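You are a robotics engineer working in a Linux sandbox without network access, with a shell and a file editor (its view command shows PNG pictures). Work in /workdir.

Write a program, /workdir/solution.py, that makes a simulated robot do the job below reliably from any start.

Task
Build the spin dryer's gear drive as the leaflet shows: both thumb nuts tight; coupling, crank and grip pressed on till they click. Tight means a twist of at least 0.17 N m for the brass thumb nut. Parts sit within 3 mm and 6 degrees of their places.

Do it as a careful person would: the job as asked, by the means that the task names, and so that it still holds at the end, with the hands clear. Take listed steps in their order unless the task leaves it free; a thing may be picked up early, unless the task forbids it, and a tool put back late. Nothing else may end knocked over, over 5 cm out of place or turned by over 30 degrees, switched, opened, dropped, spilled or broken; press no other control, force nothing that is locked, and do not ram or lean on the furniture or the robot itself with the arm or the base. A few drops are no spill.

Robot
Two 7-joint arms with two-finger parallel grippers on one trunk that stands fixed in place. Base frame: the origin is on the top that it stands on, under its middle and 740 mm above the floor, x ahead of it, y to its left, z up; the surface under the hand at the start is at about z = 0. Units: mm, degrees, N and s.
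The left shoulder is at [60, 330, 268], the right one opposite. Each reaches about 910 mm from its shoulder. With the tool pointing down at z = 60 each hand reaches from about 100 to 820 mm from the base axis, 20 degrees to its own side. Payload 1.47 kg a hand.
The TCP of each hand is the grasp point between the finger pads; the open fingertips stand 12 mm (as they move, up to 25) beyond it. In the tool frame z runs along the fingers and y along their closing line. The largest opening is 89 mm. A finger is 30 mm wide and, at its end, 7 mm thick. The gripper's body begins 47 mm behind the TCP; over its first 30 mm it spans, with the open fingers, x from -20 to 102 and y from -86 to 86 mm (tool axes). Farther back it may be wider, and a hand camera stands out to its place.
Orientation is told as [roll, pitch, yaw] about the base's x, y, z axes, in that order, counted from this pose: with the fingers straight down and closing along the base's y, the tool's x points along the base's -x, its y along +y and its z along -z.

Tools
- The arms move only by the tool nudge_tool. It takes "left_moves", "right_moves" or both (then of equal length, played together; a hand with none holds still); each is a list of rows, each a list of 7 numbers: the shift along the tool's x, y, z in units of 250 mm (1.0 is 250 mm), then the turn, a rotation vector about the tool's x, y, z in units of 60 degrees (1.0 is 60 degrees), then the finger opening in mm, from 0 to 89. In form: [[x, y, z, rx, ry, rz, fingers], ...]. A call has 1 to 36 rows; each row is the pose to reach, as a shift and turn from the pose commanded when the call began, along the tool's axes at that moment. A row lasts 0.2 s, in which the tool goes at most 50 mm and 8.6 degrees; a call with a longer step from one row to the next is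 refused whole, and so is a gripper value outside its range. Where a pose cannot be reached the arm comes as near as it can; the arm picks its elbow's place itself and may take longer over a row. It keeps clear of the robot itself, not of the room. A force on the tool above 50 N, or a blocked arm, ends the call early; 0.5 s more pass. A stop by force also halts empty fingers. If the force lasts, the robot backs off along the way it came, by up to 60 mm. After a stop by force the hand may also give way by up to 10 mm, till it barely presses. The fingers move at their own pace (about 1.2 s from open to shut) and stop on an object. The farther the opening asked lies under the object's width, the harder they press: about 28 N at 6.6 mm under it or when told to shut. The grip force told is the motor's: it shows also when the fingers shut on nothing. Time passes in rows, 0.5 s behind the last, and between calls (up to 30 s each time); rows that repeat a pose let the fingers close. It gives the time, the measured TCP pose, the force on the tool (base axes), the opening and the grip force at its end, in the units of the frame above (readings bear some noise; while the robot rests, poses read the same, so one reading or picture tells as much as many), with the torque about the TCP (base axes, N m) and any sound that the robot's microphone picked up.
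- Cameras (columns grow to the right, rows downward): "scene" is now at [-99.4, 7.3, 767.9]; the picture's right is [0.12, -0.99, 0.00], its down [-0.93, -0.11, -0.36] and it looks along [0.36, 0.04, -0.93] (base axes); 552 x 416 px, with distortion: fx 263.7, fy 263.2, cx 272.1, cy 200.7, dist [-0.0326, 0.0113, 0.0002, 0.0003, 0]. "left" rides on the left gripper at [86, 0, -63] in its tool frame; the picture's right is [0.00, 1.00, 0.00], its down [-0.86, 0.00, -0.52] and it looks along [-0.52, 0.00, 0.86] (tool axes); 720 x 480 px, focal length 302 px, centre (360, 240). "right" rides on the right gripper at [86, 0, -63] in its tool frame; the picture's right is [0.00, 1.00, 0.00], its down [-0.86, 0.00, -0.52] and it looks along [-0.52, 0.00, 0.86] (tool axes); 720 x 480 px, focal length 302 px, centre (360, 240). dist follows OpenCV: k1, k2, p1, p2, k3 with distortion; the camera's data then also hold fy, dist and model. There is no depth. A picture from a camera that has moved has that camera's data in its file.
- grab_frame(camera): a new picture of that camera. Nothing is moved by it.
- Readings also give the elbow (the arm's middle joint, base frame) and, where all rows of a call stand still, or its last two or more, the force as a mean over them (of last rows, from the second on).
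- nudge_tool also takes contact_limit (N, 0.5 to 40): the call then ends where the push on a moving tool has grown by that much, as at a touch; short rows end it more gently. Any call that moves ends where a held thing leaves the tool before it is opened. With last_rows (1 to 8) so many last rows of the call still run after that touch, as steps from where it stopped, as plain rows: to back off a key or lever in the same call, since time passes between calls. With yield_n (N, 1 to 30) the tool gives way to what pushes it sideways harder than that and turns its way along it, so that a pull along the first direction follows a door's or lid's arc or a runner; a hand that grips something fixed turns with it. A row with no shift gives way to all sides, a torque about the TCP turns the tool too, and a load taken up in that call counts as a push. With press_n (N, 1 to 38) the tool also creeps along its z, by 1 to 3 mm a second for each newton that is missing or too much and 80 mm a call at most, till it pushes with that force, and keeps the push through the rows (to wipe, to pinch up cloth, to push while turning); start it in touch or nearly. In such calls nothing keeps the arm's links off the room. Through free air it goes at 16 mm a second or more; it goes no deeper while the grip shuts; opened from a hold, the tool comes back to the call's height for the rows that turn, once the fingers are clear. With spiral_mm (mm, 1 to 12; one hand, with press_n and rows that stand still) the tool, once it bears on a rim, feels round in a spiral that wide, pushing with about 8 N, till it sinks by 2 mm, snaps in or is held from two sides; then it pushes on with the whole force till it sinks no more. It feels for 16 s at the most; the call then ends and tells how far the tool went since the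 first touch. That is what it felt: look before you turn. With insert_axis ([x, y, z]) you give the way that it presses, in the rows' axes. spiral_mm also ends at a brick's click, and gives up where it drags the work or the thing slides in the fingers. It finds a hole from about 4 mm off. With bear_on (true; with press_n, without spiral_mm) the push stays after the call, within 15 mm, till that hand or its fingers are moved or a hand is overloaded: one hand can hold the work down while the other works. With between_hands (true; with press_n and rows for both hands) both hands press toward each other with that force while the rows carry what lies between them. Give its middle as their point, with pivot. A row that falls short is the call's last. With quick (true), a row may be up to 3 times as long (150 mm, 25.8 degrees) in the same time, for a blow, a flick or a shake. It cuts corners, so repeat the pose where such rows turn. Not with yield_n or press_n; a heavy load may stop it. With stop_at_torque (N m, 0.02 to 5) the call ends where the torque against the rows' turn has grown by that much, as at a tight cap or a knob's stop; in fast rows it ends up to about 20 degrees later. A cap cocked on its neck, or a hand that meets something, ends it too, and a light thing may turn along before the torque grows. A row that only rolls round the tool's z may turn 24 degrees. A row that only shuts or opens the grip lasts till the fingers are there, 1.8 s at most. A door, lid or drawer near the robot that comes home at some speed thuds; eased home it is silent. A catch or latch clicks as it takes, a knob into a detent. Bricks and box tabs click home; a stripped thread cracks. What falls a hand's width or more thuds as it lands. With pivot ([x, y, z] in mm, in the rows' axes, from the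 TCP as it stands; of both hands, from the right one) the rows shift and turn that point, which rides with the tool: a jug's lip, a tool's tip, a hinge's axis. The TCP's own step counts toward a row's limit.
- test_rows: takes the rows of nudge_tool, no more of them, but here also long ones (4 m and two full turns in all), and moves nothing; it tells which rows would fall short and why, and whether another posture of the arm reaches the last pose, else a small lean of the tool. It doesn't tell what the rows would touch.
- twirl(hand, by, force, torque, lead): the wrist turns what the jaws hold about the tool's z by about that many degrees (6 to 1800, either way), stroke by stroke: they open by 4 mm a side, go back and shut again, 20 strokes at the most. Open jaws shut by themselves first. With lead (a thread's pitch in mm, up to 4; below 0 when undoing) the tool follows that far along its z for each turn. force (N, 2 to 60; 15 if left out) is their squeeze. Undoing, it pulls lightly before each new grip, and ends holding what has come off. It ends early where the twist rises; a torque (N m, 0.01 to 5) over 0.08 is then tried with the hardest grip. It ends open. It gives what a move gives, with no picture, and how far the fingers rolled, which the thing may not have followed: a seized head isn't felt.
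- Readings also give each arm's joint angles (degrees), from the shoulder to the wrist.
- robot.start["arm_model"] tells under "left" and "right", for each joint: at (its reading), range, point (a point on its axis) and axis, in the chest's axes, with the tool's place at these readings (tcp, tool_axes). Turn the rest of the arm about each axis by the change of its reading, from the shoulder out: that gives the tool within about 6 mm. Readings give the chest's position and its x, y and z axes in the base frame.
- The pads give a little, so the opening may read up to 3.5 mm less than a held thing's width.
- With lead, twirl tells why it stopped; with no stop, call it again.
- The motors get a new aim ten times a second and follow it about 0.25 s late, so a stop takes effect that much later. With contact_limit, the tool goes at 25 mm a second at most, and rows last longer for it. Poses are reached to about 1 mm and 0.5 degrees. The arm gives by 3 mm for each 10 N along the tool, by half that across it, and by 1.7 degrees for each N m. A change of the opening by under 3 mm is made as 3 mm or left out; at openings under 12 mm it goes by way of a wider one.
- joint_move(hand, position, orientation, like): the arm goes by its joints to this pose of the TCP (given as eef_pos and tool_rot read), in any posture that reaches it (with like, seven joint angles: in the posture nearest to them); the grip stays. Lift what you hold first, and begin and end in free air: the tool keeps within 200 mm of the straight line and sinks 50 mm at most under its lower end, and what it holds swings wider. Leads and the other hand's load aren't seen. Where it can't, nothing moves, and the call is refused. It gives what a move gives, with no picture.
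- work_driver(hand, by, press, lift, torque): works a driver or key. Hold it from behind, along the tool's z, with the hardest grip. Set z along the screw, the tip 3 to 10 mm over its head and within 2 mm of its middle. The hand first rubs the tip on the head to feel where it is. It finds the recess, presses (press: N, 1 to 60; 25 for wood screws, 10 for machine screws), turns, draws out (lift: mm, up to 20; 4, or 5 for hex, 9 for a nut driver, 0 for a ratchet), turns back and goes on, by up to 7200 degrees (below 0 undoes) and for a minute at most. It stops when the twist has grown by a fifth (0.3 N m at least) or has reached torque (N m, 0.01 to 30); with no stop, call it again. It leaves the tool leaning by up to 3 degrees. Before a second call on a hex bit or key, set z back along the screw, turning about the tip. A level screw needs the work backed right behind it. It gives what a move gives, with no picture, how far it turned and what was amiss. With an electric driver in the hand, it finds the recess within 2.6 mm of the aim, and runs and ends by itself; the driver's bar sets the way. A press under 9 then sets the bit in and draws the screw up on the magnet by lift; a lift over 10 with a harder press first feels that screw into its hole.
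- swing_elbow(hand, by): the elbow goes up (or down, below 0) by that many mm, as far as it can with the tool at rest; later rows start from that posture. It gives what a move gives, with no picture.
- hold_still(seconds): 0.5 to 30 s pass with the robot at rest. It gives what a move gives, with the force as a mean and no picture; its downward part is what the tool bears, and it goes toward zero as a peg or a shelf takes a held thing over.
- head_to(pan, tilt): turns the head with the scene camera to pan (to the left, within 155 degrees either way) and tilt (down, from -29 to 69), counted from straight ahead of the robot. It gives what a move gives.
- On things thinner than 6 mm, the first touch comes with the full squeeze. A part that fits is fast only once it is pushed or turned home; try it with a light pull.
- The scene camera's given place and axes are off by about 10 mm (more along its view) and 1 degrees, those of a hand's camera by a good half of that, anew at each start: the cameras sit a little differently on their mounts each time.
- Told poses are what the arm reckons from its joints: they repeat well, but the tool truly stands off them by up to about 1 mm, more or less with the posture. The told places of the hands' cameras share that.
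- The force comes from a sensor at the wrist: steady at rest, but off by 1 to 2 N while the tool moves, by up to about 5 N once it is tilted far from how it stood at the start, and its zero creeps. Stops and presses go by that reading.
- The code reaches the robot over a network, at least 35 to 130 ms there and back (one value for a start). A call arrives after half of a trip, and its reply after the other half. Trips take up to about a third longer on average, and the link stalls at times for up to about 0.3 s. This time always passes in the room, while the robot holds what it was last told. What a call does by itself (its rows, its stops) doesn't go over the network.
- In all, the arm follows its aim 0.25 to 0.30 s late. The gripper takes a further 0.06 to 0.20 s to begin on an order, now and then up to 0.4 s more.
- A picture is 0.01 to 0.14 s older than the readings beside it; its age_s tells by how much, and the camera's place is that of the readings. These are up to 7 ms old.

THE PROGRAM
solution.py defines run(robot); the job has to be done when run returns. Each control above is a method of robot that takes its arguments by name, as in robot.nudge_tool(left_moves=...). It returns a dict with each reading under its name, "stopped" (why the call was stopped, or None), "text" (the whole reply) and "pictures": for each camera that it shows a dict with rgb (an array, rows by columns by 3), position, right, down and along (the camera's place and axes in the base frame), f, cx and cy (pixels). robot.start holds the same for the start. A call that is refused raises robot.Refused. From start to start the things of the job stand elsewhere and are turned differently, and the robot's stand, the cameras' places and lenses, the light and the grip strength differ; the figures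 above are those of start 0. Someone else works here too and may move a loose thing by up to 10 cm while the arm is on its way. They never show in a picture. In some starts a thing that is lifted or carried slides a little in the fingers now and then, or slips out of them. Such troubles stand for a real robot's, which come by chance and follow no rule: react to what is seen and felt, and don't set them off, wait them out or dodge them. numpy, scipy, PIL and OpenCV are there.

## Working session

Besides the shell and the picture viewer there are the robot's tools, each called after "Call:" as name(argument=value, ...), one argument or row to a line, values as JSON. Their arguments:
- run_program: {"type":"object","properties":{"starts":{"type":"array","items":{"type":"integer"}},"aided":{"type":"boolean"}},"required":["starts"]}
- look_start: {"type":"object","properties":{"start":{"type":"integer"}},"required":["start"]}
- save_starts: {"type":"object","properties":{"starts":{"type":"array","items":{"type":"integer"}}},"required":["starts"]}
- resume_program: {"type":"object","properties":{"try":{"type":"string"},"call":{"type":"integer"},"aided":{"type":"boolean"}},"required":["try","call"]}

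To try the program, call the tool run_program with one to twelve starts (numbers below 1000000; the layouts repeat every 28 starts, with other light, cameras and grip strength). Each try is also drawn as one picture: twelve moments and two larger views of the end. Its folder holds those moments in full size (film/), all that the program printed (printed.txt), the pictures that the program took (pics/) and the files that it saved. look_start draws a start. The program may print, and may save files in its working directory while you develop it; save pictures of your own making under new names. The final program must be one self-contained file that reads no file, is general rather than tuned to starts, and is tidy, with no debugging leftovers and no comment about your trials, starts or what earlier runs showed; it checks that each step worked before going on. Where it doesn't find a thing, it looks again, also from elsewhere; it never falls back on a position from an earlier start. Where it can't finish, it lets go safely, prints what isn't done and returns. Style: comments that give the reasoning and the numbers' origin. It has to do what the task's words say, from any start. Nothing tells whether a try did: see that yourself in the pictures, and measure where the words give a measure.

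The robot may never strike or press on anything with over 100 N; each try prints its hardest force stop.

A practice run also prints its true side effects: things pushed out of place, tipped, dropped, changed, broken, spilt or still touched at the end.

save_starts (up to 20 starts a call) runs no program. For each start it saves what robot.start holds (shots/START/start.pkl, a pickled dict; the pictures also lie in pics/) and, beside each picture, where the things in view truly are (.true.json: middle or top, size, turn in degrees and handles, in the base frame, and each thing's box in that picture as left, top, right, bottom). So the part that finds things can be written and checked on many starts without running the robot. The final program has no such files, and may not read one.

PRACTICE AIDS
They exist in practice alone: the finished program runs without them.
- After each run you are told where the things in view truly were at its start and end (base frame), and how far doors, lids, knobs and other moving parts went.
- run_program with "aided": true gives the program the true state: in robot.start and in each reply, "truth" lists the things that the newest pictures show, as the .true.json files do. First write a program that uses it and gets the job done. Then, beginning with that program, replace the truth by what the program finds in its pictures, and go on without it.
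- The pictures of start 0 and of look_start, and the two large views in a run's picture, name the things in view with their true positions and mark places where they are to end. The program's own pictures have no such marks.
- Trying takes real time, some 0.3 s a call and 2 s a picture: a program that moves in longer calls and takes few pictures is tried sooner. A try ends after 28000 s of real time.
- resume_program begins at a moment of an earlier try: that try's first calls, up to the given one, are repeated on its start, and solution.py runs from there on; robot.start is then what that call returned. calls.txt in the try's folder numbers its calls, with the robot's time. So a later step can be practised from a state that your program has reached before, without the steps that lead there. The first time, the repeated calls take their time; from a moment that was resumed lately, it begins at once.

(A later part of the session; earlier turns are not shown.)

View /workdir/runs/049_start205/film.png

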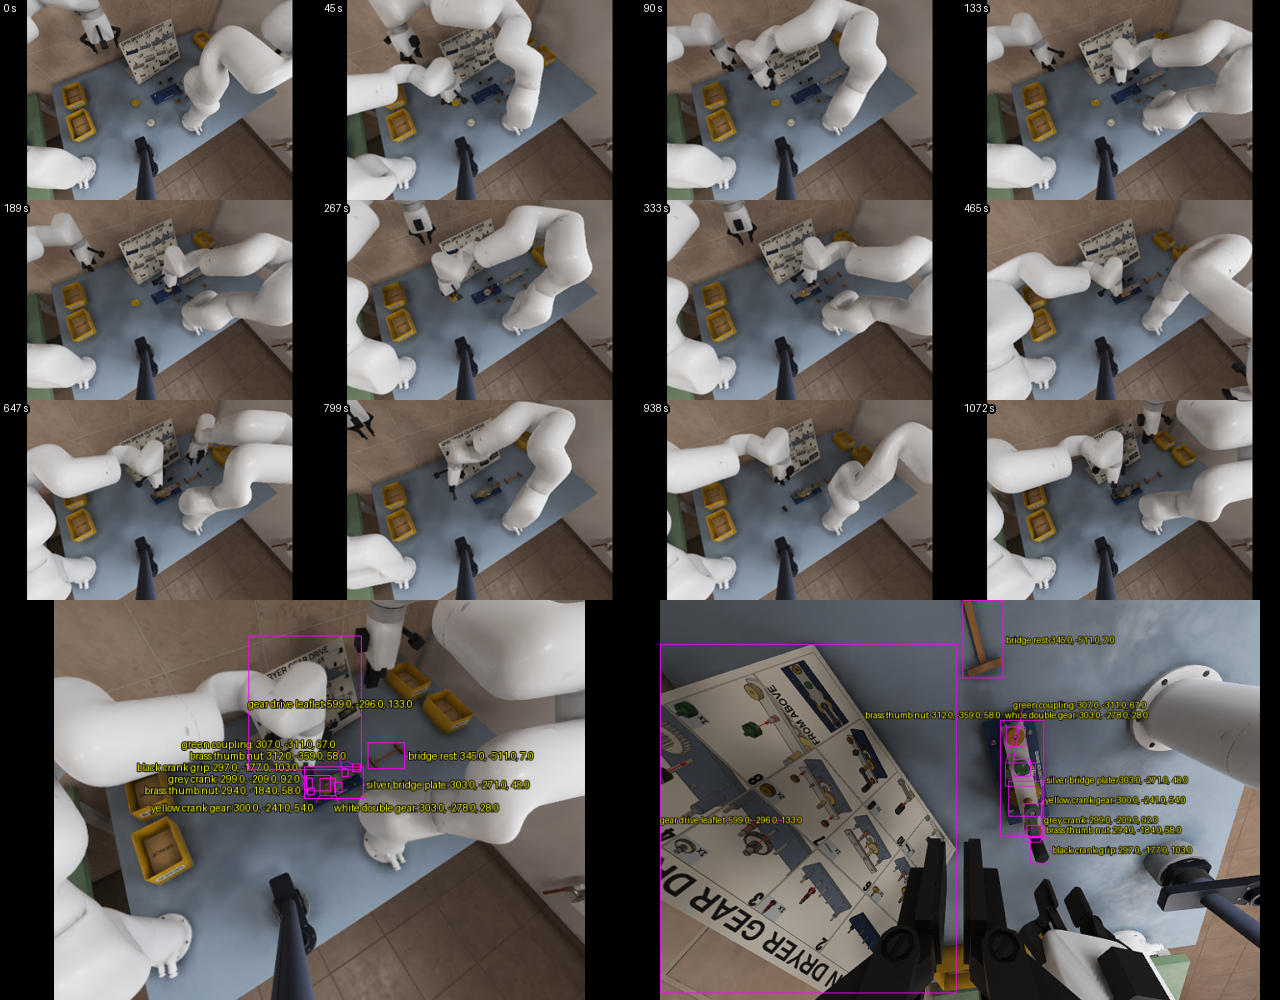

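Call:
run_program(
  starts=[212,213,214,215,216,217,218,219],
  aided=false,
)

```text
start 212: the program ran to its end; ended at 1092 s after 612 calls; force stops 0; side effects: none; picture: runs/050_start212/film.png
truly, at the start (base frame, mm): red pinion middle [73.0, 73.0, 28.0], turned -133.0 degrees; white double gear middle [194.0, 154.0, 16.0], turned -171.0 degrees; black spacer middle [87.0, 209.0, 7.0], turned 27.0 degrees; yellow crank gear middle [312.0, 4.0, 31.0], turned -32.0 degrees; silver bridge plate middle [446.0, -253.0, 18.0], turned -28.0 degrees; brass thumb nut middle [297.0, -369.0, 7.0], turned 28.0 degrees; brass thumb nut middle [361.0, -311.0, 7.0], turned 163.0 degrees; green coupling middle [384.0, -71.0, 8.0], turned -142.0 degrees; grey crank middle [219.0, -221.0, 11.0], turned -129.0 degrees; black crank grip middle [224.0, -322.0, 11.0], turned 45.0 degrees; gear drive leaflet middle [497.0, 56.0, 133.0], turned -46.0 degrees; bridge rest middle [449.0, -254.0, 7.0], turned -28.0 degrees; yellow spares bin middle [631.0, -448.0, 35.0], turned -55.0 degrees
truly, at the end (base frame, mm): red pinion middle [241.0, -84.0, 40.0], turned -85.0 degrees; white double gear middle [220.0, -59.0, 28.0], turned 119.0 degrees; yellow crank gear middle [196.0, -31.0, 54.0], turned 66.0 degrees; silver bridge plate middle [216.0, -54.0, 48.0], turned -50.0 degrees; brass thumb nut middle [273.0, -121.0, 58.0], turned 22.0 degrees; brass thumb nut middle [159.0, 13.0, 58.0], turned -83.0 degrees; green coupling middle [241.0, -84.0, 67.0], turned -57.0 degrees; grey crank middle [176.0, -8.0, 93.0], turned -49.0 degrees; black crank grip middle [155.0, 16.0, 104.0], turned -63.0 degrees; gear drive leaflet middle [497.0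, 56.0, 133.0], turned -46.0 degrees; bridge rest middle [448.0, -254.0, 7.0], turned -28.0 degrees
The gear drive is built.

start 213: the program ran to its end; ended at 1225 s after 637 calls; force stops 0; side effects: none; picture: runs/050_start213/film.png
truly, at the start (base frame, mm): red pinion middle [357.0, -116.0, 28.0], turned 17.0 degrees; white double gear middle [177.0, -151.0, 16.0], turned -145.0 degrees; black spacer middle [212.0, -335.0, 7.0], turned -13.0 degrees; yellow crank gear middle [273.0, -136.0, 31.0], turned 157.0 degrees; silver bridge plate middle [330.0, -507.0, 18.0], turned -64.0 degrees; brass thumb nut middle [390.0, -350.0, 7.0], turned 32.0 degrees; brass thumb nut middle [202.0, -567.0, 7.0], turned -66.0 degrees; green coupling middle [165.0, -335.0, 8.0], turned -128.0 degrees; grey crank middle [295.0, -689.0, 11.0], turned -88.0 degrees; black crank grip middle [107.0, -524.0, 11.0], turned -3.0 degrees; yellow spares bin middle [317.0, -881.0, 35.0], turned -99.0 degrees; yellow spares bin middle [604.0, 221.0, 35.0], turned -96.0 degrees; yellow spares bin middle [385.0, 246.0, 35.0], turned -91.0 degrees; bridge rest middle [331.0, -509.0, 7.0], turned -64.0 degrees; gear drive leaflet middle [542.0, -366.0, 133.0], turned -93.0 degrees
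truly, at the end (base frame, mm): white double gear middle [296.0, -315.0, 28.0], turned 151.0 degrees; yellow crank gear middle [298.0, -278.0, 54.0], turned -154.0 degrees; silver bridge plate middle [297.0, -308.0, 48.0], turned -94.0 degrees; brass thumb nut middle [290.0, -397.0, 58.0], turned 123.0 degrees; brass thumb nut middle [302.0, -221.0, 58.0], turned -105.0 degrees; green coupling middle [293.0, -348.0, 68.0], turned -46.0 degrees; grey crank middle [301.0, -246.0, 92.0], turned -95.0 degrees; black crank grip middle [303.0, -214.0, 103.0], turned -177.0 degrees; gear drive leaflet middle [542.0, -366.0, 133.0], turned -93.0 degrees; yellow spares bin middle [604.0, 221.0, 35.0], turned -96.0 degrees; bridge rest middle [331.0, -509.0, 7.0], turned -64.0 degrees; yellow spares bin middle [385.0, 246.0, 35.0], turned -91.0 degrees
the right arm did not get there: stopped (right hand): the held thing left the tool; the commanded pose is now the measured one
the green coupling slipped out of the fingers
the right arm did not get there: stopped (right hand): the held thing left the tool; the commanded pose is now the measured one
the green coupling slipped out of the fingers
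the right arm finds no free way
The gear drive is built.

start 214: the program ran to its end; ended at 1121 s after 573 calls; force stops 0; side effects: none; picture: runs/050_start214/film.png
truly, at the start (base frame, mm): red pinion middle [444.0, -92.0, 28.0], turned -112.0 degrees; white double gear middle [411.0, -215.0, 16.0], turned 129.0 degrees; black spacer middle [393.0, -125.0, 7.0], turned 154.0 degrees; yellow crank gear middle [243.0, -25.0, 31.0], turned -114.0 degrees; silver bridge plate middle [333.0, -438.0, 18.0], turned -115.0 degrees; brass thumb nut middle [119.0, -155.0, 7.0], turned -99.0 degrees; brass thumb nut middle [325.0, -164.0, 7.0], turned -52.0 degrees; green coupling middle [189.0, -448.0, 8.0], turned 81.0 degrees; grey crank middle [142.0, -234.0, 11.0], turned 90.0 degrees; black crank grip middle [194.0, -348.0, 11.0], turned -176.0 degrees; bridge rest middle [332.0, -440.0, 7.0], turned -115.0 degrees; yellow spares bin middle [439.0, -796.0, 35.0], turned -99.0 degrees; gear drive leaflet middle [576.0, -244.0, 133.0], turned -97.0 degrees; yellow spares bin middle [218.0, -779.0, 35.0], turned -105.0 degrees
truly, at the end (base frame, mm): red pinion middle [248.0, -246.0, 40.0], turned 98.0 degrees; white double gear middle [254.0, -213.0, 28.0], turned -163.0 degrees; black spacer middle [260.0, -177.0, 17.0], turned -126.0 degrees; yellow crank gear middle [261.0, -176.0, 54.0], turned 22.0 degrees; silver bridge plate middle [255.0, -206.0, 48.0], turned -100.0 degrees; brass thumb nut middle [240.0, -293.0, 58.0], turned -137.0 degrees; brass thumb nut middle [270.0, -120.0, 58.0], turned -78.0 degrees; green coupling middle [249.0, -246.0, 67.0], turned 156.0 degrees; grey crank middle [267.0, -145.0,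 92.0], turned -99.0 degrees; black crank grip middle [272.0, -113.0, 103.0], turned 62.0 degrees; gear drive leaflet middle [576.0, -244.0, 133.0], turned -97.0 degrees; yellow spares bin middle [399.0, 337.0, 35.0], turned -97.0 degrees; yellow spares bin middle [614.0, 290.0, 35.0], turned -102.0 degrees; bridge rest middle [332.0, -440.0, 7.0], turned -115.0 degrees
the grey crank is not where it was
The gear drive is built.

start 215: the program ran to its end; ended at 2232 s after 1124 calls; force stops 0; side effects: wg double on the floor; picture: runs/050_start215/film.png
truly, at the start (base frame, mm): red pinion middle [236.0, -111.0, 28.0], turned 142.0 degrees; white double gear middle [40.0, 128.0, 16.0], turned -156.0 degrees; black spacer middle [108.0, -135.0, 7.0], turned 125.0 degrees; yellow crank gear middle [89.0, 36.0, 31.0], turned 30.0 degrees; silver bridge plate middle [355.0, -153.0, 18.0], turned -40.0 degrees; brass thumb nut middle [497.0, -208.0, 7.0], turned -45.0 degrees; brass thumb nut middle [345.0, 98.0, 7.0], turned 78.0 degrees; green coupling middle [270.0, -216.0, 8.0], turned 53.0 degrees; grey crank middle [74.0, -215.0, 11.0], turned 114.0 degrees; black crank grip middle [439.0, -73.0, 11.0], turned 122.0 degrees; gear drive leaflet middle [483.0, 182.0, 133.0], turned -65.0 degrees; yellow spares bin middle [563.0, -429.0, 35.0], turned -63.0 degrees; bridge rest middle [357.0, -155.0, 7.0], turned -40.0 degrees
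truly, at the end (base frame, mm): red pinion middle [234.0, -10.0, 40.0], turned 145.0 degrees; black spacer middle [108.0, -135.0, 7.0], turned 125.0 degrees; yellow crank gear middle [89.0, 36.0, 31.0], turned 30.0 degrees; silver bridge plate middle [355.0, -153.0, 18.0], turned -40.0 degrees; brass thumb nut middle [497.0, -208.0, 7.0], turned -45.0 degrees; brass thumb nut middle [345.0, 98.0, 7.0], turned 78.0 degrees; green coupling middle [270.0, -216.0, 8.0], turned 53.0 degrees; grey crank middle [74.0, -215.0, 11.0], turned 114.0 degrees; black crank grip middle [439.0, -73.0, 11.0], turned 122.0 degrees; yellow spares bin middle [-38.0, 527.0, 35.0], turned -55.0 degrees
the right arm did not get there: stopped (right hand): the held thing left the tool; the commanded pose is now the measured one
the white double gear slipped out of the fingers
not found: white double gear, yellow crank gear
not found: white double gear, yellow crank gear
not found: white double gear, yellow crank gear
not found: white double gear, yellow crank gear
not found: white double gear, yellow crank gear
not found: white double gear, yellow crank gear
not found: white double gear, yellow crank gear
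not found: white double gear, yellow crank gear
not found: white double gear, yellow crank gear
not found: white double gear, yellow crank gear
Not done: white double gear, black spacer, yellow crank gear, silver bridge plate, brass thumb nut, brass thumb nut, green coupling, grey crank, black crank grip, turning the crank to its place

start 216: the program ran to its end; ended at 1573 s after 816 calls; force stops 0; side effects: none; picture: runs/050_start216/film.png
truly, at the start (base frame, mm): red pinion middle [381.0, 110.0, 28.0], turned 69.0 degrees; white double gear middle [175.0, 162.0, 16.0], turned 33.0 degrees; black spacer middle [165.0, 84.0, 7.0], turned -3.0 degrees; yellow crank gear middle [114.0, 1.0, 31.0], turned -158.0 degrees; silver bridge plate middle [221.0, -305.0, 18.0], turned -96.0 degrees; brass thumb nut middle [58.0, -239.0, 7.0], turned 124.0 degrees; brass thumb nut middle [67.0, 126.0, 7.0], turned -170.0 degrees; green coupling middle [346.0, 39.0, 8.0], turned 81.0 degrees; grey crank middle [145.0, -203.0, 11.0], turned -3.0 degrees; black crank grip middle [-58.0, -84.0, 11.0], turned -31.0 degrees; gear drive leaflet middle [514.0, -47.0, 133.0], turned -94.0 degrees; bridge rest middle [220.0, -307.0, 7.0], turned -96.0 degrees
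truly, at the end (base frame, mm): red pinion middle [214.0, -66.0, 40.0], turned -166.0 degrees; white double gear middle [218.0, -32.0, 28.0], turned 132.0 degrees; yellow crank gear middle [224.0, 4.0, 54.0], turned 83.0 degrees; silver bridge plate middle [219.0, -27.0, 48.0], turned -99.0 degrees; brass thumb nut middle [206.0, -113.0, 58.0], turned 83.0 degrees; brass thumb nut middle [233.0, 61.0, 58.0], turned 123.0 degrees; green coupling middle [214.0, -66.0, 67.0], turned -35.0 degrees; grey crank middle [228.0, 34.0, 93.0], turned -97.0 degrees; black crank grip middle [232.0, 66.0, 105.0], turned -4.0 degrees; gear drive leaflet middle [514.0, -47.0, 133.0], turned -94.0 degrees; bridge rest middle [220.0, -310.0, 7.0], turned -95.0 degrees
the right arm did not get there: stopped (right hand): the held thing left the tool; the commanded pose is now the measured one
the black spacer slipped out of the fingers
the black spacer slipped out of the fingers
the brass thumb nut is not where it was
the left arm did not get there: stopped (left hand): the held thing left the tool; the commanded pose is now the measured one
the black crank grip slipped out of the fingers
the black crank grip slipped out of the fingers
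The gear drive is built.

start 217: the program ran to its end; ended at 1185 s after 610 calls; force stops 0; side effects: none; picture: runs/050_start217/film.png
truly, at the start (base frame, mm): red pinion middle [76.0, -76.0, 28.0], turned 165.0 degrees; white double gear middle [416.0, -217.0, 16.0], turned 76.0 degrees; black spacer middle [472.0, -305.0, 7.0], turned 42.0 degrees; yellow crank gear middle [203.0, -372.0, 31.0], turned 132.0 degrees; silver bridge plate middle [378.0, -537.0, 18.0], turned -103.0 degrees; brass thumb nut middle [317.0, -155.0, 7.0], turned 146.0 degrees; brass thumb nut middle [283.0, -699.0, 7.0], turned -5.0 degrees; green coupling middle [212.0, -624.0, 8.0], turned -86.0 degrees; grey crank middle [271.0, -521.0, 11.0], turned 85.0 degrees; black crank grip middle [509.0, -538.0, 11.0], turned -72.0 degrees; gear drive leaflet middle [621.0, -244.0, 133.0], turned -87.0 degrees; yellow spares bin middle [340.0, 257.0, 35.0], turned -84.0 degrees
truly, at the end (base frame, mm): red pinion middle [323.0, -345.0, 40.0], turned 28.0 degrees; white double gear middle [321.0, -311.0, 28.0], turned 119.0 degrees; black spacer middle [319.0, -275.0, 17.0], turned -107.0 degrees; yellow crank gear middle [319.0, -274.0, 54.0], turned -25.0 degrees; silver bridge plate middle [321.0, -305.0, 49.0], turned -87.0 degrees; brass thumb nut middle [326.0, -392.0, 58.0], turned -93.0 degrees; brass thumb nut middle [316.0, -217.0, 59.0], turned 110.0 degrees; green coupling middle [323.0, -345.0, 68.0], turned 98.0 degrees; grey crank middle [316.0, -243.0, 92.0], turned -85.0 degrees; black crank grip middle [313.0, -211.0, 103.0], turned 63.0 degrees; gear drive leaflet middle [621.0, -244.0, 133.0], turned -87.0 degrees; bridge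 rest middle [377.0, -539.0, 7.0], turned -102.0 degrees; yellow spares bin middle [560.0, 259.0, 35.0], turned -89.0 degrees
the right arm did not get there: stopped (right hand): the held thing left the tool; the commanded pose is now the measured one
the brass thumb nut slipped out of the fingers
the black crank grip lies otherwise than it seemed
The gear drive is built.

start 218: the program ran to its end; ended at 1310 s after 692 calls; force stops 0; side effects: none; picture: runs/050_start218/film.png
truly, at the start (base frame, mm): red pinion middle [111.0, -60.0, 28.0], turned 79.0 degrees; white double gear middle [-44.0, 177.0, 16.0], turned -83.0 degrees; black spacer middle [264.0, -152.0, 7.0], turned -60.0 degrees; yellow crank gear middle [124.0, 128.0, 31.0], turned 33.0 degrees; silver bridge plate middle [394.0, -169.0, 18.0], turned -76.0 degrees; brass thumb nut middle [297.0, 98.0, 7.0], turned -108.0 degrees; brass thumb nut middle [321.0, -360.0, 7.0], turned 63.0 degrees; green coupling middle [227.0, -229.0, 8.0], turned -9.0 degrees; grey crank middle [178.0, -164.0, 11.0], turned 7.0 degrees; black crank grip middle [350.0, -1.0, 11.0], turned -121.0 degrees; yellow spares bin middle [642.0, -421.0, 35.0], turned -56.0 degrees; yellow spares bin middle [800.0, -267.0, 35.0], turned -50.0 degrees; bridge rest middle [395.0, -171.0, 7.0], turned -76.0 degrees; gear drive leaflet middle [544.0, 90.0, 133.0], turned -38.0 degrees
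truly, at the end (base frame, mm): white double gear middle [241.0, -20.0, 28.0], turned 43.0 degrees; yellow crank gear middle [218.0, 10.0, 54.0], turned 8.0 degrees; silver bridge plate middle [237.0, -13.0, 48.0], turned -51.0 degrees; brass thumb nut middle [293.0, -83.0, 58.0], turned -138.0 degrees; brass thumb nut middle [182.0, 54.0, 58.0], turned 0.0 degrees; green coupling middle [263.0, -45.0, 67.0], turned -115.0 degrees; grey crank middle [198.0, 35.0, 92.0], turned -53.0 degrees; black crank grip middle [179.0, 61.0, 103.0], turned -149.0 degrees; gear drive leaflet middle [544.0, 90.0, 133.0], turned -38.0 degrees; bridge rest middle [395.0, -171.0, 7.0], turned -76.0 degrees
the white double gear is not where it was
the left arm did not get there: stopped (left hand): the held thing left the tool; the commanded pose is now the measured one
the silver bridge plate slipped out of the fingers
The gear drive is built.

start 219: the program ran to its end; ended at 1398 s after 695 calls; force stops 0; side effects: none; picture: runs/050_start219/film.png
truly, at the start (base frame, mm): red pinion middle [141.0, 178.0, 28.0], turned 46.0 degrees; white double gear middle [327.0, 355.0, 16.0], turned 157.0 degrees; black spacer middle [369.0, 127.0, 7.0], turned 14.0 degrees; yellow crank gear middle [528.0, 215.0, 31.0], turned 169.0 degrees; silver bridge plate middle [262.0, -210.0, 18.0], turned -76.0 degrees; brass thumb nut middle [360.0, 64.0, 7.0], turned -121.0 degrees; brass thumb nut middle [211.0, -50.0, 7.0], turned 74.0 degrees; green coupling middle [149.0, 101.0, 8.0], turned 53.0 degrees; grey crank middle [103.0, 27.0, 11.0], turned -76.0 degrees; black crank grip middle [183.0, -141.0, 11.0], turned -113.0 degrees; gear drive leaflet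 middle [538.0, -73.0, 133.0], turned -98.0 degrees; bridge rest middle [262.0, -213.0, 7.0], turned -76.0 degrees
truly, at the end (base frame, mm): white double gear middle [267.0, 79.0, 28.0], turned 84.0 degrees; yellow crank gear middle [275.0, 116.0, 54.0], turned 136.0 degrees; silver bridge plate middle [268.0, 86.0, 48.0], turned -103.0 degrees; brass thumb nut middle [289.0, 171.0, 58.0], turned -119.0 degrees; brass thumb nut middle [248.0, 0.0, 58.0], turned 15.0 degrees; green coupling middle [259.0, 47.0, 68.0], turned 150.0 degrees; grey crank middle [282.0, 146.0, 92.0], turned -105.0 degrees; black crank grip middle [290.0, 178.0, 103.0], turned -82.0 degrees; gear drive leaflet middle [538.0, -73.0, 133.0], turned -98.0 degrees; bridge rest middle [262.0, -213.0, 7.0], turned -76.0 degrees
the left arm did not get there: stopped (left hand): the held thing left the tool; the commanded pose is now the measured one
the white double gear slipped out of the fingers
the black spacer is not where it was
the right arm did not get there: stopped (right hand): the held thing left the tool; the commanded pose is now the measured one
the black spacer slipped out of the fingers
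the right arm did not get there: stopped (right hand): the held thing left the tool; the commanded pose is now the measured one
the green coupling slipped out of the fingers
The gear drive is built.
```

Call:
run_program(
  starts=[220,221,222,223,224,225,226,227],
  aided=false,
)

```text
start 220: the program ran to its end; ended at 1141 s after 591 calls; force stops 0; side effects: none; picture: runs/051_start220/film.png
truly, at the start (base frame, mm): red pinion middle [118.0, 183.0, 28.0], turned -18.0 degrees; white double gear middle [113.0, 71.0, 16.0], turned -71.0 degrees; black spacer middle [335.0, -169.0, 7.0], turned -74.0 degrees; yellow crank gear middle [271.0, 129.0, 31.0], turned 68.0 degrees; silver bridge plate middle [255.0, -354.0, 18.0], turned -129.0 degrees; brass thumb nut middle [349.0, 69.0, 7.0], turned -113.0 degrees; brass thumb nut middle [368.0, -60.0, 7.0], turned 41.0 degrees; green coupling middle [320.0, -125.0, 8.0], turned 176.0 degrees; grey crank middle [48.0, -197.0, 11.0], turned -95.0 degrees; black crank grip middle [123.0, 0.0, 11.0], turned -176.0 degrees; gear drive leaflet middle [519.0, -137.0, 133.0], turned -104.0 degrees; yellow spares bin middle [394.0, -653.0, 35.0], turned -100.0 degrees; bridge rest middle [253.0, -356.0, 7.0], turned -129.0 degrees; yellow spares bin middle [174.0, -631.0, 35.0], turned -106.0 degrees
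truly, at the end (base frame, mm): red pinion middle [214.0, -99.0, 40.0], turned -20.0 degrees; white double gear middle [220.0, -66.0, 28.0], turned -16.0 degrees; yellow crank gear middle [227.0, -30.0, 54.0], turned -41.0 degrees; silver bridge plate middle [221.0, -60.0, 48.0], turned -101.0 degrees; brass thumb nut middle [205.0, -146.0, 58.0], turned -15.0 degrees; brass thumb nut middle [237.0, 27.0, 58.0], turned -130.0 degrees; green coupling middle [214.0, -99.0, 67.0], turned -23.0 degrees; grey crank middle [233.0, 1.0, 92.0], turned -101.0 degrees; black crank grip middle [240.0, 33.0, 103.0], turned 31.0 degrees; yellow spares bin middle [589.0, 430.0, 35.0], turned -103.0 degrees; gear drive leaflet middle [519.0, -137.0, 133.0], turned -104.0 degrees; yellow spares bin middle [375.0, 481.0, 35.0], turned -98.0 degrees; bridge rest middle [253.0, -356.0, 7.0], turned -129.0 degrees
the green coupling is not where it was
The gear drive is built.

start 221: the program ran to its end; ended at 746 s after 352 calls; force stops 0; side effects: none; picture: runs/051_start221/film.png
truly, at the start (base frame, mm): red pinion middle [136.0, 165.0, 28.0], turned 12.0 degrees; white double gear middle [221.0, 316.0, 16.0], turned -175.0 degrees; black spacer middle [147.0, 17.0, 7.0], turned 30.0 degrees; yellow crank gear middle [394.0, 305.0, 31.0], turned -154.0 degrees; silver bridge plate middle [290.0, -165.0, 18.0], turned -94.0 degrees; brass thumb nut middle [324.0, 57.0, 7.0], turned -170.0 degrees; brass thumb nut middle [211.0, 233.0, 7.0], turned 39.0 degrees; green coupling middle [381.0, -236.0, 8.0], turned 57.0 degrees; grey crank middle [195.0, -318.0, 11.0], turned 98.0 degrees; black crank grip middle [207.0, -103.0, 11.0], turned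 116.0 degrees; gear drive leaflet middle [547.0, 146.0, 133.0], turned -93.0 degrees; bridge rest middle [290.0, -168.0, 7.0], turned -94.0 degrees; yellow spares bin middle [473.0, -492.0, 35.0], turned -93.0 degrees
truly, at the end (base frame, mm): red pinion middle [227.0, 35.0, 40.0], turned -85.0 degrees; white double gear middle [229.0, 68.0, 28.0], turned -20.0 degrees; yellow crank gear middle [231.0, 105.0, 54.0], turned 23.0 degrees; silver bridge plate middle [230.0, 74.0, 48.0], turned -94.0 degrees; brass thumb nut middle [235.0, 162.0, 58.0], turned 153.0 degrees; brass thumb nut middle [224.0, -13.0, 58.0], turned 131.0 degrees; green coupling middle [227.0, 35.0, 67.0], turned 101.0 degrees; grey crank middle [209.0, -314.0, 11.0], turned 98.0 degrees; black crank grip middle [207.0, -103.0, 11.0], turned 116.0 degrees; yellow spares bin middle [253.0, -498.0, 35.0], turned -99.0 degrees; bridge rest middle [290.0, -168.0, 7.0], turned -93.0 degrees; gear drive leaflet middle [547.0, 146.0, 133.0], turned -93.0 degrees; yellow spares bin middle [473.0, -492.0, 35.0], turned -93.0 degrees
the right arm finds no free way
the right arm finds no free way
the right arm finds no free way
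the right arm finds no free way
there is no place for the grey crank
there is no place for the grey crank
there is no place for the grey crank
there is no place for the grey crank
there is no place for the grey crank
there is no place for the grey crank
there is no place for the grey crank
there is no place for the grey crank
there is no place for the grey crank
there is no place for the grey crank
there is no place for the grey crank
there is no place for the grey crank
there is no place for the grey crank
Not done: grey crank, black crank grip, turning the crank to its place

start 222: the program ran to its end; ended at 1140 s after 592 calls; force stops 0; side effects: none; picture: runs/051_start222/film.png
truly, at the start (base frame, mm): red pinion middle [103.0, -165.0, 28.0], turned -77.0 degrees; white double gear middle [329.0, -14.0, 16.0], turned -58.0 degrees; black spacer middle [541.0, -255.0, 7.0], turned 76.0 degrees; yellow crank gear middle [225.0, -171.0, 31.0], turned -156.0 degrees; silver bridge plate middle [330.0, -443.0, 18.0], turned -78.0 degrees; brass thumb nut middle [460.0, -371.0, 7.0], turned 49.0 degrees; brass thumb nut middle [454.0, -439.0, 7.0], turned 89.0 degrees; green coupling middle [531.0, -510.0, 8.0], turned -114.0 degrees; black crank grip middle [253.0, -361.0, 11.0], turned 120.0 degrees; bridge rest middle [330.0, -445.0, 7.0], turned -78.0 degrees; gear drive leaflet middle [671.0, -143.0, 133.0], turned -83.0 degrees
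truly, at the end (base frame, mm): red pinion middle [370.0, -288.0, 40.0], turned -77.0 degrees; white double gear middle [366.0, -255.0, 28.0], turned 28.0 degrees; yellow crank gear middle [361.0, -217.0, 54.0], turned -88.0 degrees; silver bridge plate middle [365.0, -248.0, 48.0], turned -83.0 degrees; brass thumb nut middle [376.0, -335.0, 58.0], turned -123.0 degrees; brass thumb nut middle [354.0, -161.0, 58.0], turned 129.0 degrees; green coupling middle [370.0, -288.0, 68.0], turned 177.0 degrees; grey crank middle [358.0, -186.0, 92.0], turned -83.0 degrees; black crank grip middle [355.0, -154.0, 103.0], turned -120.0 degrees; gear drive leaflet middle [671.0, -143.0, 133.0], turned -83.0 degrees; bridge rest middle [331.0, -445.0, 7.0], turned -78.0 degrees; yellow spares bin middle [562.0, 332.0, 35.0], turned -85.0 degrees
the right arm finds no free way
The gear drive is built.

start 223: the program ran to its end; ended at 1050 s after 553 calls; force stops 0; side effects: none; picture: runs/051_start223/film.png
truly, at the start (base frame, mm): red pinion middle [209.0, -347.0, 28.0], turned 143.0 degrees; white double gear middle [559.0, -95.0, 16.0], turned -93.0 degrees; black spacer middle [354.0, -95.0, 7.0], turned 132.0 degrees; yellow crank gear middle [396.0, -393.0, 31.0], turned 65.0 degrees; silver bridge plate middle [334.0, -648.0, 18.0], turned -101.0 degrees; brass thumb nut middle [187.0, -602.0, 7.0], turned -114.0 degrees; brass thumb nut middle [368.0, -196.0, 7.0], turned 179.0 degrees; green coupling middle [353.0, -501.0, 8.0], turned 36.0 degrees; grey crank middle [272.0, -505.0, 11.0], turned 119.0 degrees; black crank grip middle [94.0, -734.0, 11.0], turned -81.0 degrees; yellow spares bin middle [417.0, 198.0, 35.0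], turned -94.0 degrees; gear drive leaflet middle [588.0, -391.0, 133.0], turned -94.0 degrees; bridge rest middle [333.0, -650.0, 7.0], turned -101.0 degrees; yellow spares bin middle [291.0, -925.0, 35.0], turned -102.0 degrees
truly, at the end (base frame, mm): white double gear middle [299.0, -358.0, 28.0], turned -172.0 degrees; black spacer middle [304.0, -322.0, 17.0], turned 154.0 degrees; yellow crank gear middle [304.0, -321.0, 54.0], turned -153.0 degrees; silver bridge plate middle [300.0, -351.0, 48.0], turned -97.0 degrees; brass thumb nut middle [289.0, -439.0, 58.0], turned 74.0 degrees; brass thumb nut middle [311.0, -264.0, 58.0], turned -144.0 degrees; green coupling middle [295.0, -391.0, 68.0], turned -41.0 degrees; grey crank middle [307.0, -289.0, 92.0], turned -97.0 degrees; black crank grip middle [311.0, -257.0, 103.0], turned -25.0 degrees; gear drive leaflet middle [588.0, -391.0, 133.0], turned -94.0 degrees; yellow spares bin middle [417.0, 198.0, 35.0], turned -94.0 degrees; bridge rest middle [333.0, -650.0, 7.0], turned -101.0 degrees
Not done: turning the crank to its place

start 224: the program ran to its end; ended at 1261 s after 625 calls; force stops 0; side effects: none; picture: runs/051_start224/film.png
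truly, at the start (base frame, mm): red pinion middle [354.0, 391.0, 28.0], turned 146.0 degrees; white double gear middle [301.0, 190.0, 16.0], turned 124.0 degrees; black spacer middle [138.0, 193.0, 7.0], turned 121.0 degrees; yellow crank gear middle [235.0, 384.0, 31.0], turned 52.0 degrees; silver bridge plate middle [215.0, -46.0, 18.0], turned -96.0 degrees; brass thumb nut middle [138.0, 134.0, 7.0], turned -155.0 degrees; brass thumb nut middle [102.0, 18.0, 7.0], turned 108.0 degrees; green coupling middle [327.0, 48.0, 8.0], turned -68.0 degrees; grey crank middle [37.0, 119.0, 11.0], turned 80.0 degrees; black crank grip middle [281.0, -231.0, 11.0], turned -77.0 degrees; gear drive leaflet middle [499.0, 139.0, 133.0], turned -85.0 degrees; yellow spares bin middle [269.0, 751.0, 35.0], turned -88.0 degrees; yellow spares bin middle [489.0, 737.0, 35.0], turned -93.0 degrees; bridge rest middle [214.0, -48.0, 7.0], turned -96.0 degrees
truly, at the end (base frame, mm): red pinion middle [208.0, 152.0, 40.0], turned 74.0 degrees; white double gear middle [210.0, 185.0, 28.0], turned 2.0 degrees; yellow crank gear middle [210.0, 223.0, 54.0], turned 148.0 degrees; silver bridge plate middle [209.0, 192.0, 48.0], turned -91.0 degrees; brass thumb nut middle [208.0, 104.0, 58.0], turned 76.0 degrees; brass thumb nut middle [211.0, 280.0, 58.0], turned -79.0 degrees; green coupling middle [208.0, 152.0, 67.0], turned 50.0 degrees; grey crank middle [212.0, 255.0, 92.0], turned -92.0 degrees; black crank grip middle [213.0, 287.0, 103.0], turned -147.0 degrees; gear drive leaflet middle [499.0, 139.0, 133.0], turned -85.0 degrees; bridge rest middle [214.0, -48.0, 7.0], turned -96.0 degrees
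the black crank grip lies otherwise than it seemed
the black crank grip is not where it was
The gear drive is built.

start 225: the program ran to its end; ended at 913 s after 495 calls; force stops 0; side effects: none; picture: runs/051_start225/film.png
truly, at the start (base frame, mm): red pinion middle [210.0, 21.0, 28.0], turned 56.0 degrees; white double gear middle [392.0, -36.0, 16.0], turned -170.0 degrees; black spacer middle [493.0, -64.0, 7.0], turned -14.0 degrees; yellow crank gear middle [209.0, -224.0, 31.0], turned -54.0 degrees; silver bridge plate middle [458.0, -390.0, 18.0], turned -115.0 degrees; brass thumb nut middle [223.0, -70.0, 7.0], turned -159.0 degrees; brass thumb nut middle [402.0, -582.0, 7.0], turned -51.0 degrees; green coupling middle [308.0, -539.0, 8.0], turned 175.0 degrees; grey crank middle [223.0, -392.0, 11.0], turned 142.0 degrees; black crank grip middle [245.0, -672.0, 11.0], turned -25.0 degrees
truly, at the end (base frame, mm): red pinion middle [349.0, -308.0, 40.0], turned -133.0 degrees; white double gear middle [347.0, -275.0, 28.0], turned -102.0 degrees; yellow crank gear middle [345.0, -238.0, 54.0], turned -31.0 degrees; silver bridge plate middle [347.0, -268.0, 48.0], turned -87.0 degrees; brass thumb nut middle [351.0, -356.0, 58.0], turned 116.0 degrees; brass thumb nut middle [342.0, -180.0, 59.0], turned -165.0 degrees; green coupling middle [349.0, -308.0, 67.0], turned -174.0 degrees; grey crank middle [343.0, -207.0, 93.0], turned -86.0 degrees; black crank grip middle [340.0, -175.0, 104.0], turned -130.0 degrees; yellow spares bin middle [586.0, 296.0, 35.0], turned -89.0 degrees; bridge rest middle [457.0, -393.0, 7.0], turned -115.0 degrees; gear drive leaflet middle [646.0, -358.0, 133.0], turned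 -86.0 degrees; yellow spares bin middle [366.0, 294.0, 35.0], turned -84.0 degrees
The gear drive is built.

start 226: the program ran to its end; ended at 1220 s after 627 calls; force stops 0; side effects: none; picture: runs/051_start226/film.png
truly, at the start (base frame, mm): white double gear middle [398.0, -92.0, 16.0], turned 24.0 degrees; black spacer middle [399.0, -8.0, 7.0], turned -98.0 degrees; yellow crank gear middle [235.0, 43.0, 31.0], turned 91.0 degrees; silver bridge plate middle [289.0, -434.0, 18.0], turned -93.0 degrees; brass thumb nut middle [360.0, -279.0, 7.0], turned 177.0 degrees; brass thumb nut middle [332.0, -189.0, 7.0], turned 67.0 degrees; green coupling middle [211.0, -325.0, 8.0], turned -1.0 degrees; grey crank middle [96.0, -83.0, 11.0], turned -78.0 degrees; black crank grip middle [170.0, -147.0, 11.0], turned 3.0 degrees; gear drive leaflet middle [576.0, -123.0, 133.0], turned -96.0 degrees; bridge rest middle [289.0, -436.0, 7.0], turned -93.0 degrees; yellow spares bin middle [241.0, -744.0, 35.0], turned -102.0 degrees; yellow spares bin middle [461.0, -752.0, 35.0], turned -96.0 degrees
truly, at the end (base frame, mm): red pinion middle [250.0, -210.0, 40.0], turned 0.0 degrees; white double gear middle [254.0, -177.0, 28.0], turned 90.0 degrees; yellow crank gear middle [259.0, -141.0, 54.0], turned -160.0 degrees; silver bridge plate middle [254.0, -171.0, 48.0], turned -98.0 degrees; brass thumb nut middle [266.0, -83.0, 58.0], turned -5.0 degrees; brass thumb nut middle [244.0, -258.0, 58.0], turned 118.0 degrees; green coupling middle [250.0, -210.0, 67.0], turned 138.0 degrees; grey crank middle [264.0, -111.0, 93.0], turned -100.0 degrees; black crank grip middle [270.0, -80.0, 105.0], turned -95.0 degrees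; bridge rest middle [289.0, -436.0, 7.0], turned -93.0 degrees; gear drive leaflet middle [576.0, -123.0, 133.0], turned -96.0 degrees
the left arm did not get there: stopped (left hand): the held thing left the tool; the commanded pose is now the measured one
the black spacer slipped out of the fingers
the right arm did not get there: stopped (right hand): the held thing left the tool; the commanded pose is now the measured one
the grey crank slipped out of the fingers
The gear drive is built.

start 227: the program ran to its end; ended at 1267 s after 659 calls; force stops 0; side effects: none; picture: runs/051_start227/film.png
truly, at the start (base frame, mm): red pinion middle [104.0, -87.0, 28.0], turned -59.0 degrees; white double gear middle [179.0, 375.0, 16.0], turned -85.0 degrees; black spacer middle [170.0, 32.0, 7.0], turned 162.0 degrees; yellow crank gear middle [173.0, 263.0, 31.0], turned 106.0 degrees; silver bridge plate middle [310.0, -170.0, 18.0], turned -73.0 degrees; brass thumb nut middle [347.0, 98.0, 7.0], turned 168.0 degrees; brass thumb nut middle [245.0, -263.0, 7.0], turned 166.0 degrees; green coupling middle [116.0, 6.0, 8.0], turned 25.0 degrees; grey crank middle [187.0, -111.0, 11.0], turned -50.0 degrees; black crank grip middle [314.0, -323.0, 11.0], turned -93.0 degrees; gear drive leaflet middle [550.0, 77.0, 133.0], turned -76.0 degrees; yellow spares bin middle [377.0, -507.0, 35.0], turned -87.0 degrees; bridge rest middle [311.0, -173.0, 7.0], turned -73.0 degrees; yellow spares bin middle [592.0, -455.0, 35.0], turned -81.0 degrees
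truly, at the end (base frame, mm): red pinion middle [241.0, 9.0, 40.0], turned 87.0 degrees; white double gear middle [236.0, 42.0, 28.0], turned -176.0 degrees; yellow crank gear middle [231.0, 78.0, 54.0], turned 100.0 degrees; silver bridge plate middle [236.0, 48.0, 48.0], turned -82.0 degrees; brass thumb nut middle [222.0, 135.0, 58.0], turned -152.0 degrees; brass thumb nut middle [248.0, -39.0, 58.0], turned 133.0 degrees; green coupling middle [241.0, 9.0, 67.0], turned 23.0 degrees; grey crank middle [225.0, 108.0, 93.0], turned -80.0 degrees; black crank grip middle [220.0, 140.0, 104.0], turned 133.0 degrees; gear drive leaflet middle [550.0, 77.0, 133.0], turned -76.0 degrees; bridge rest middle [311.0, -173.0, 7.0], turned -73.0 degrees
the black crank grip lies otherwise than it seemed
The gear drive is built.
```

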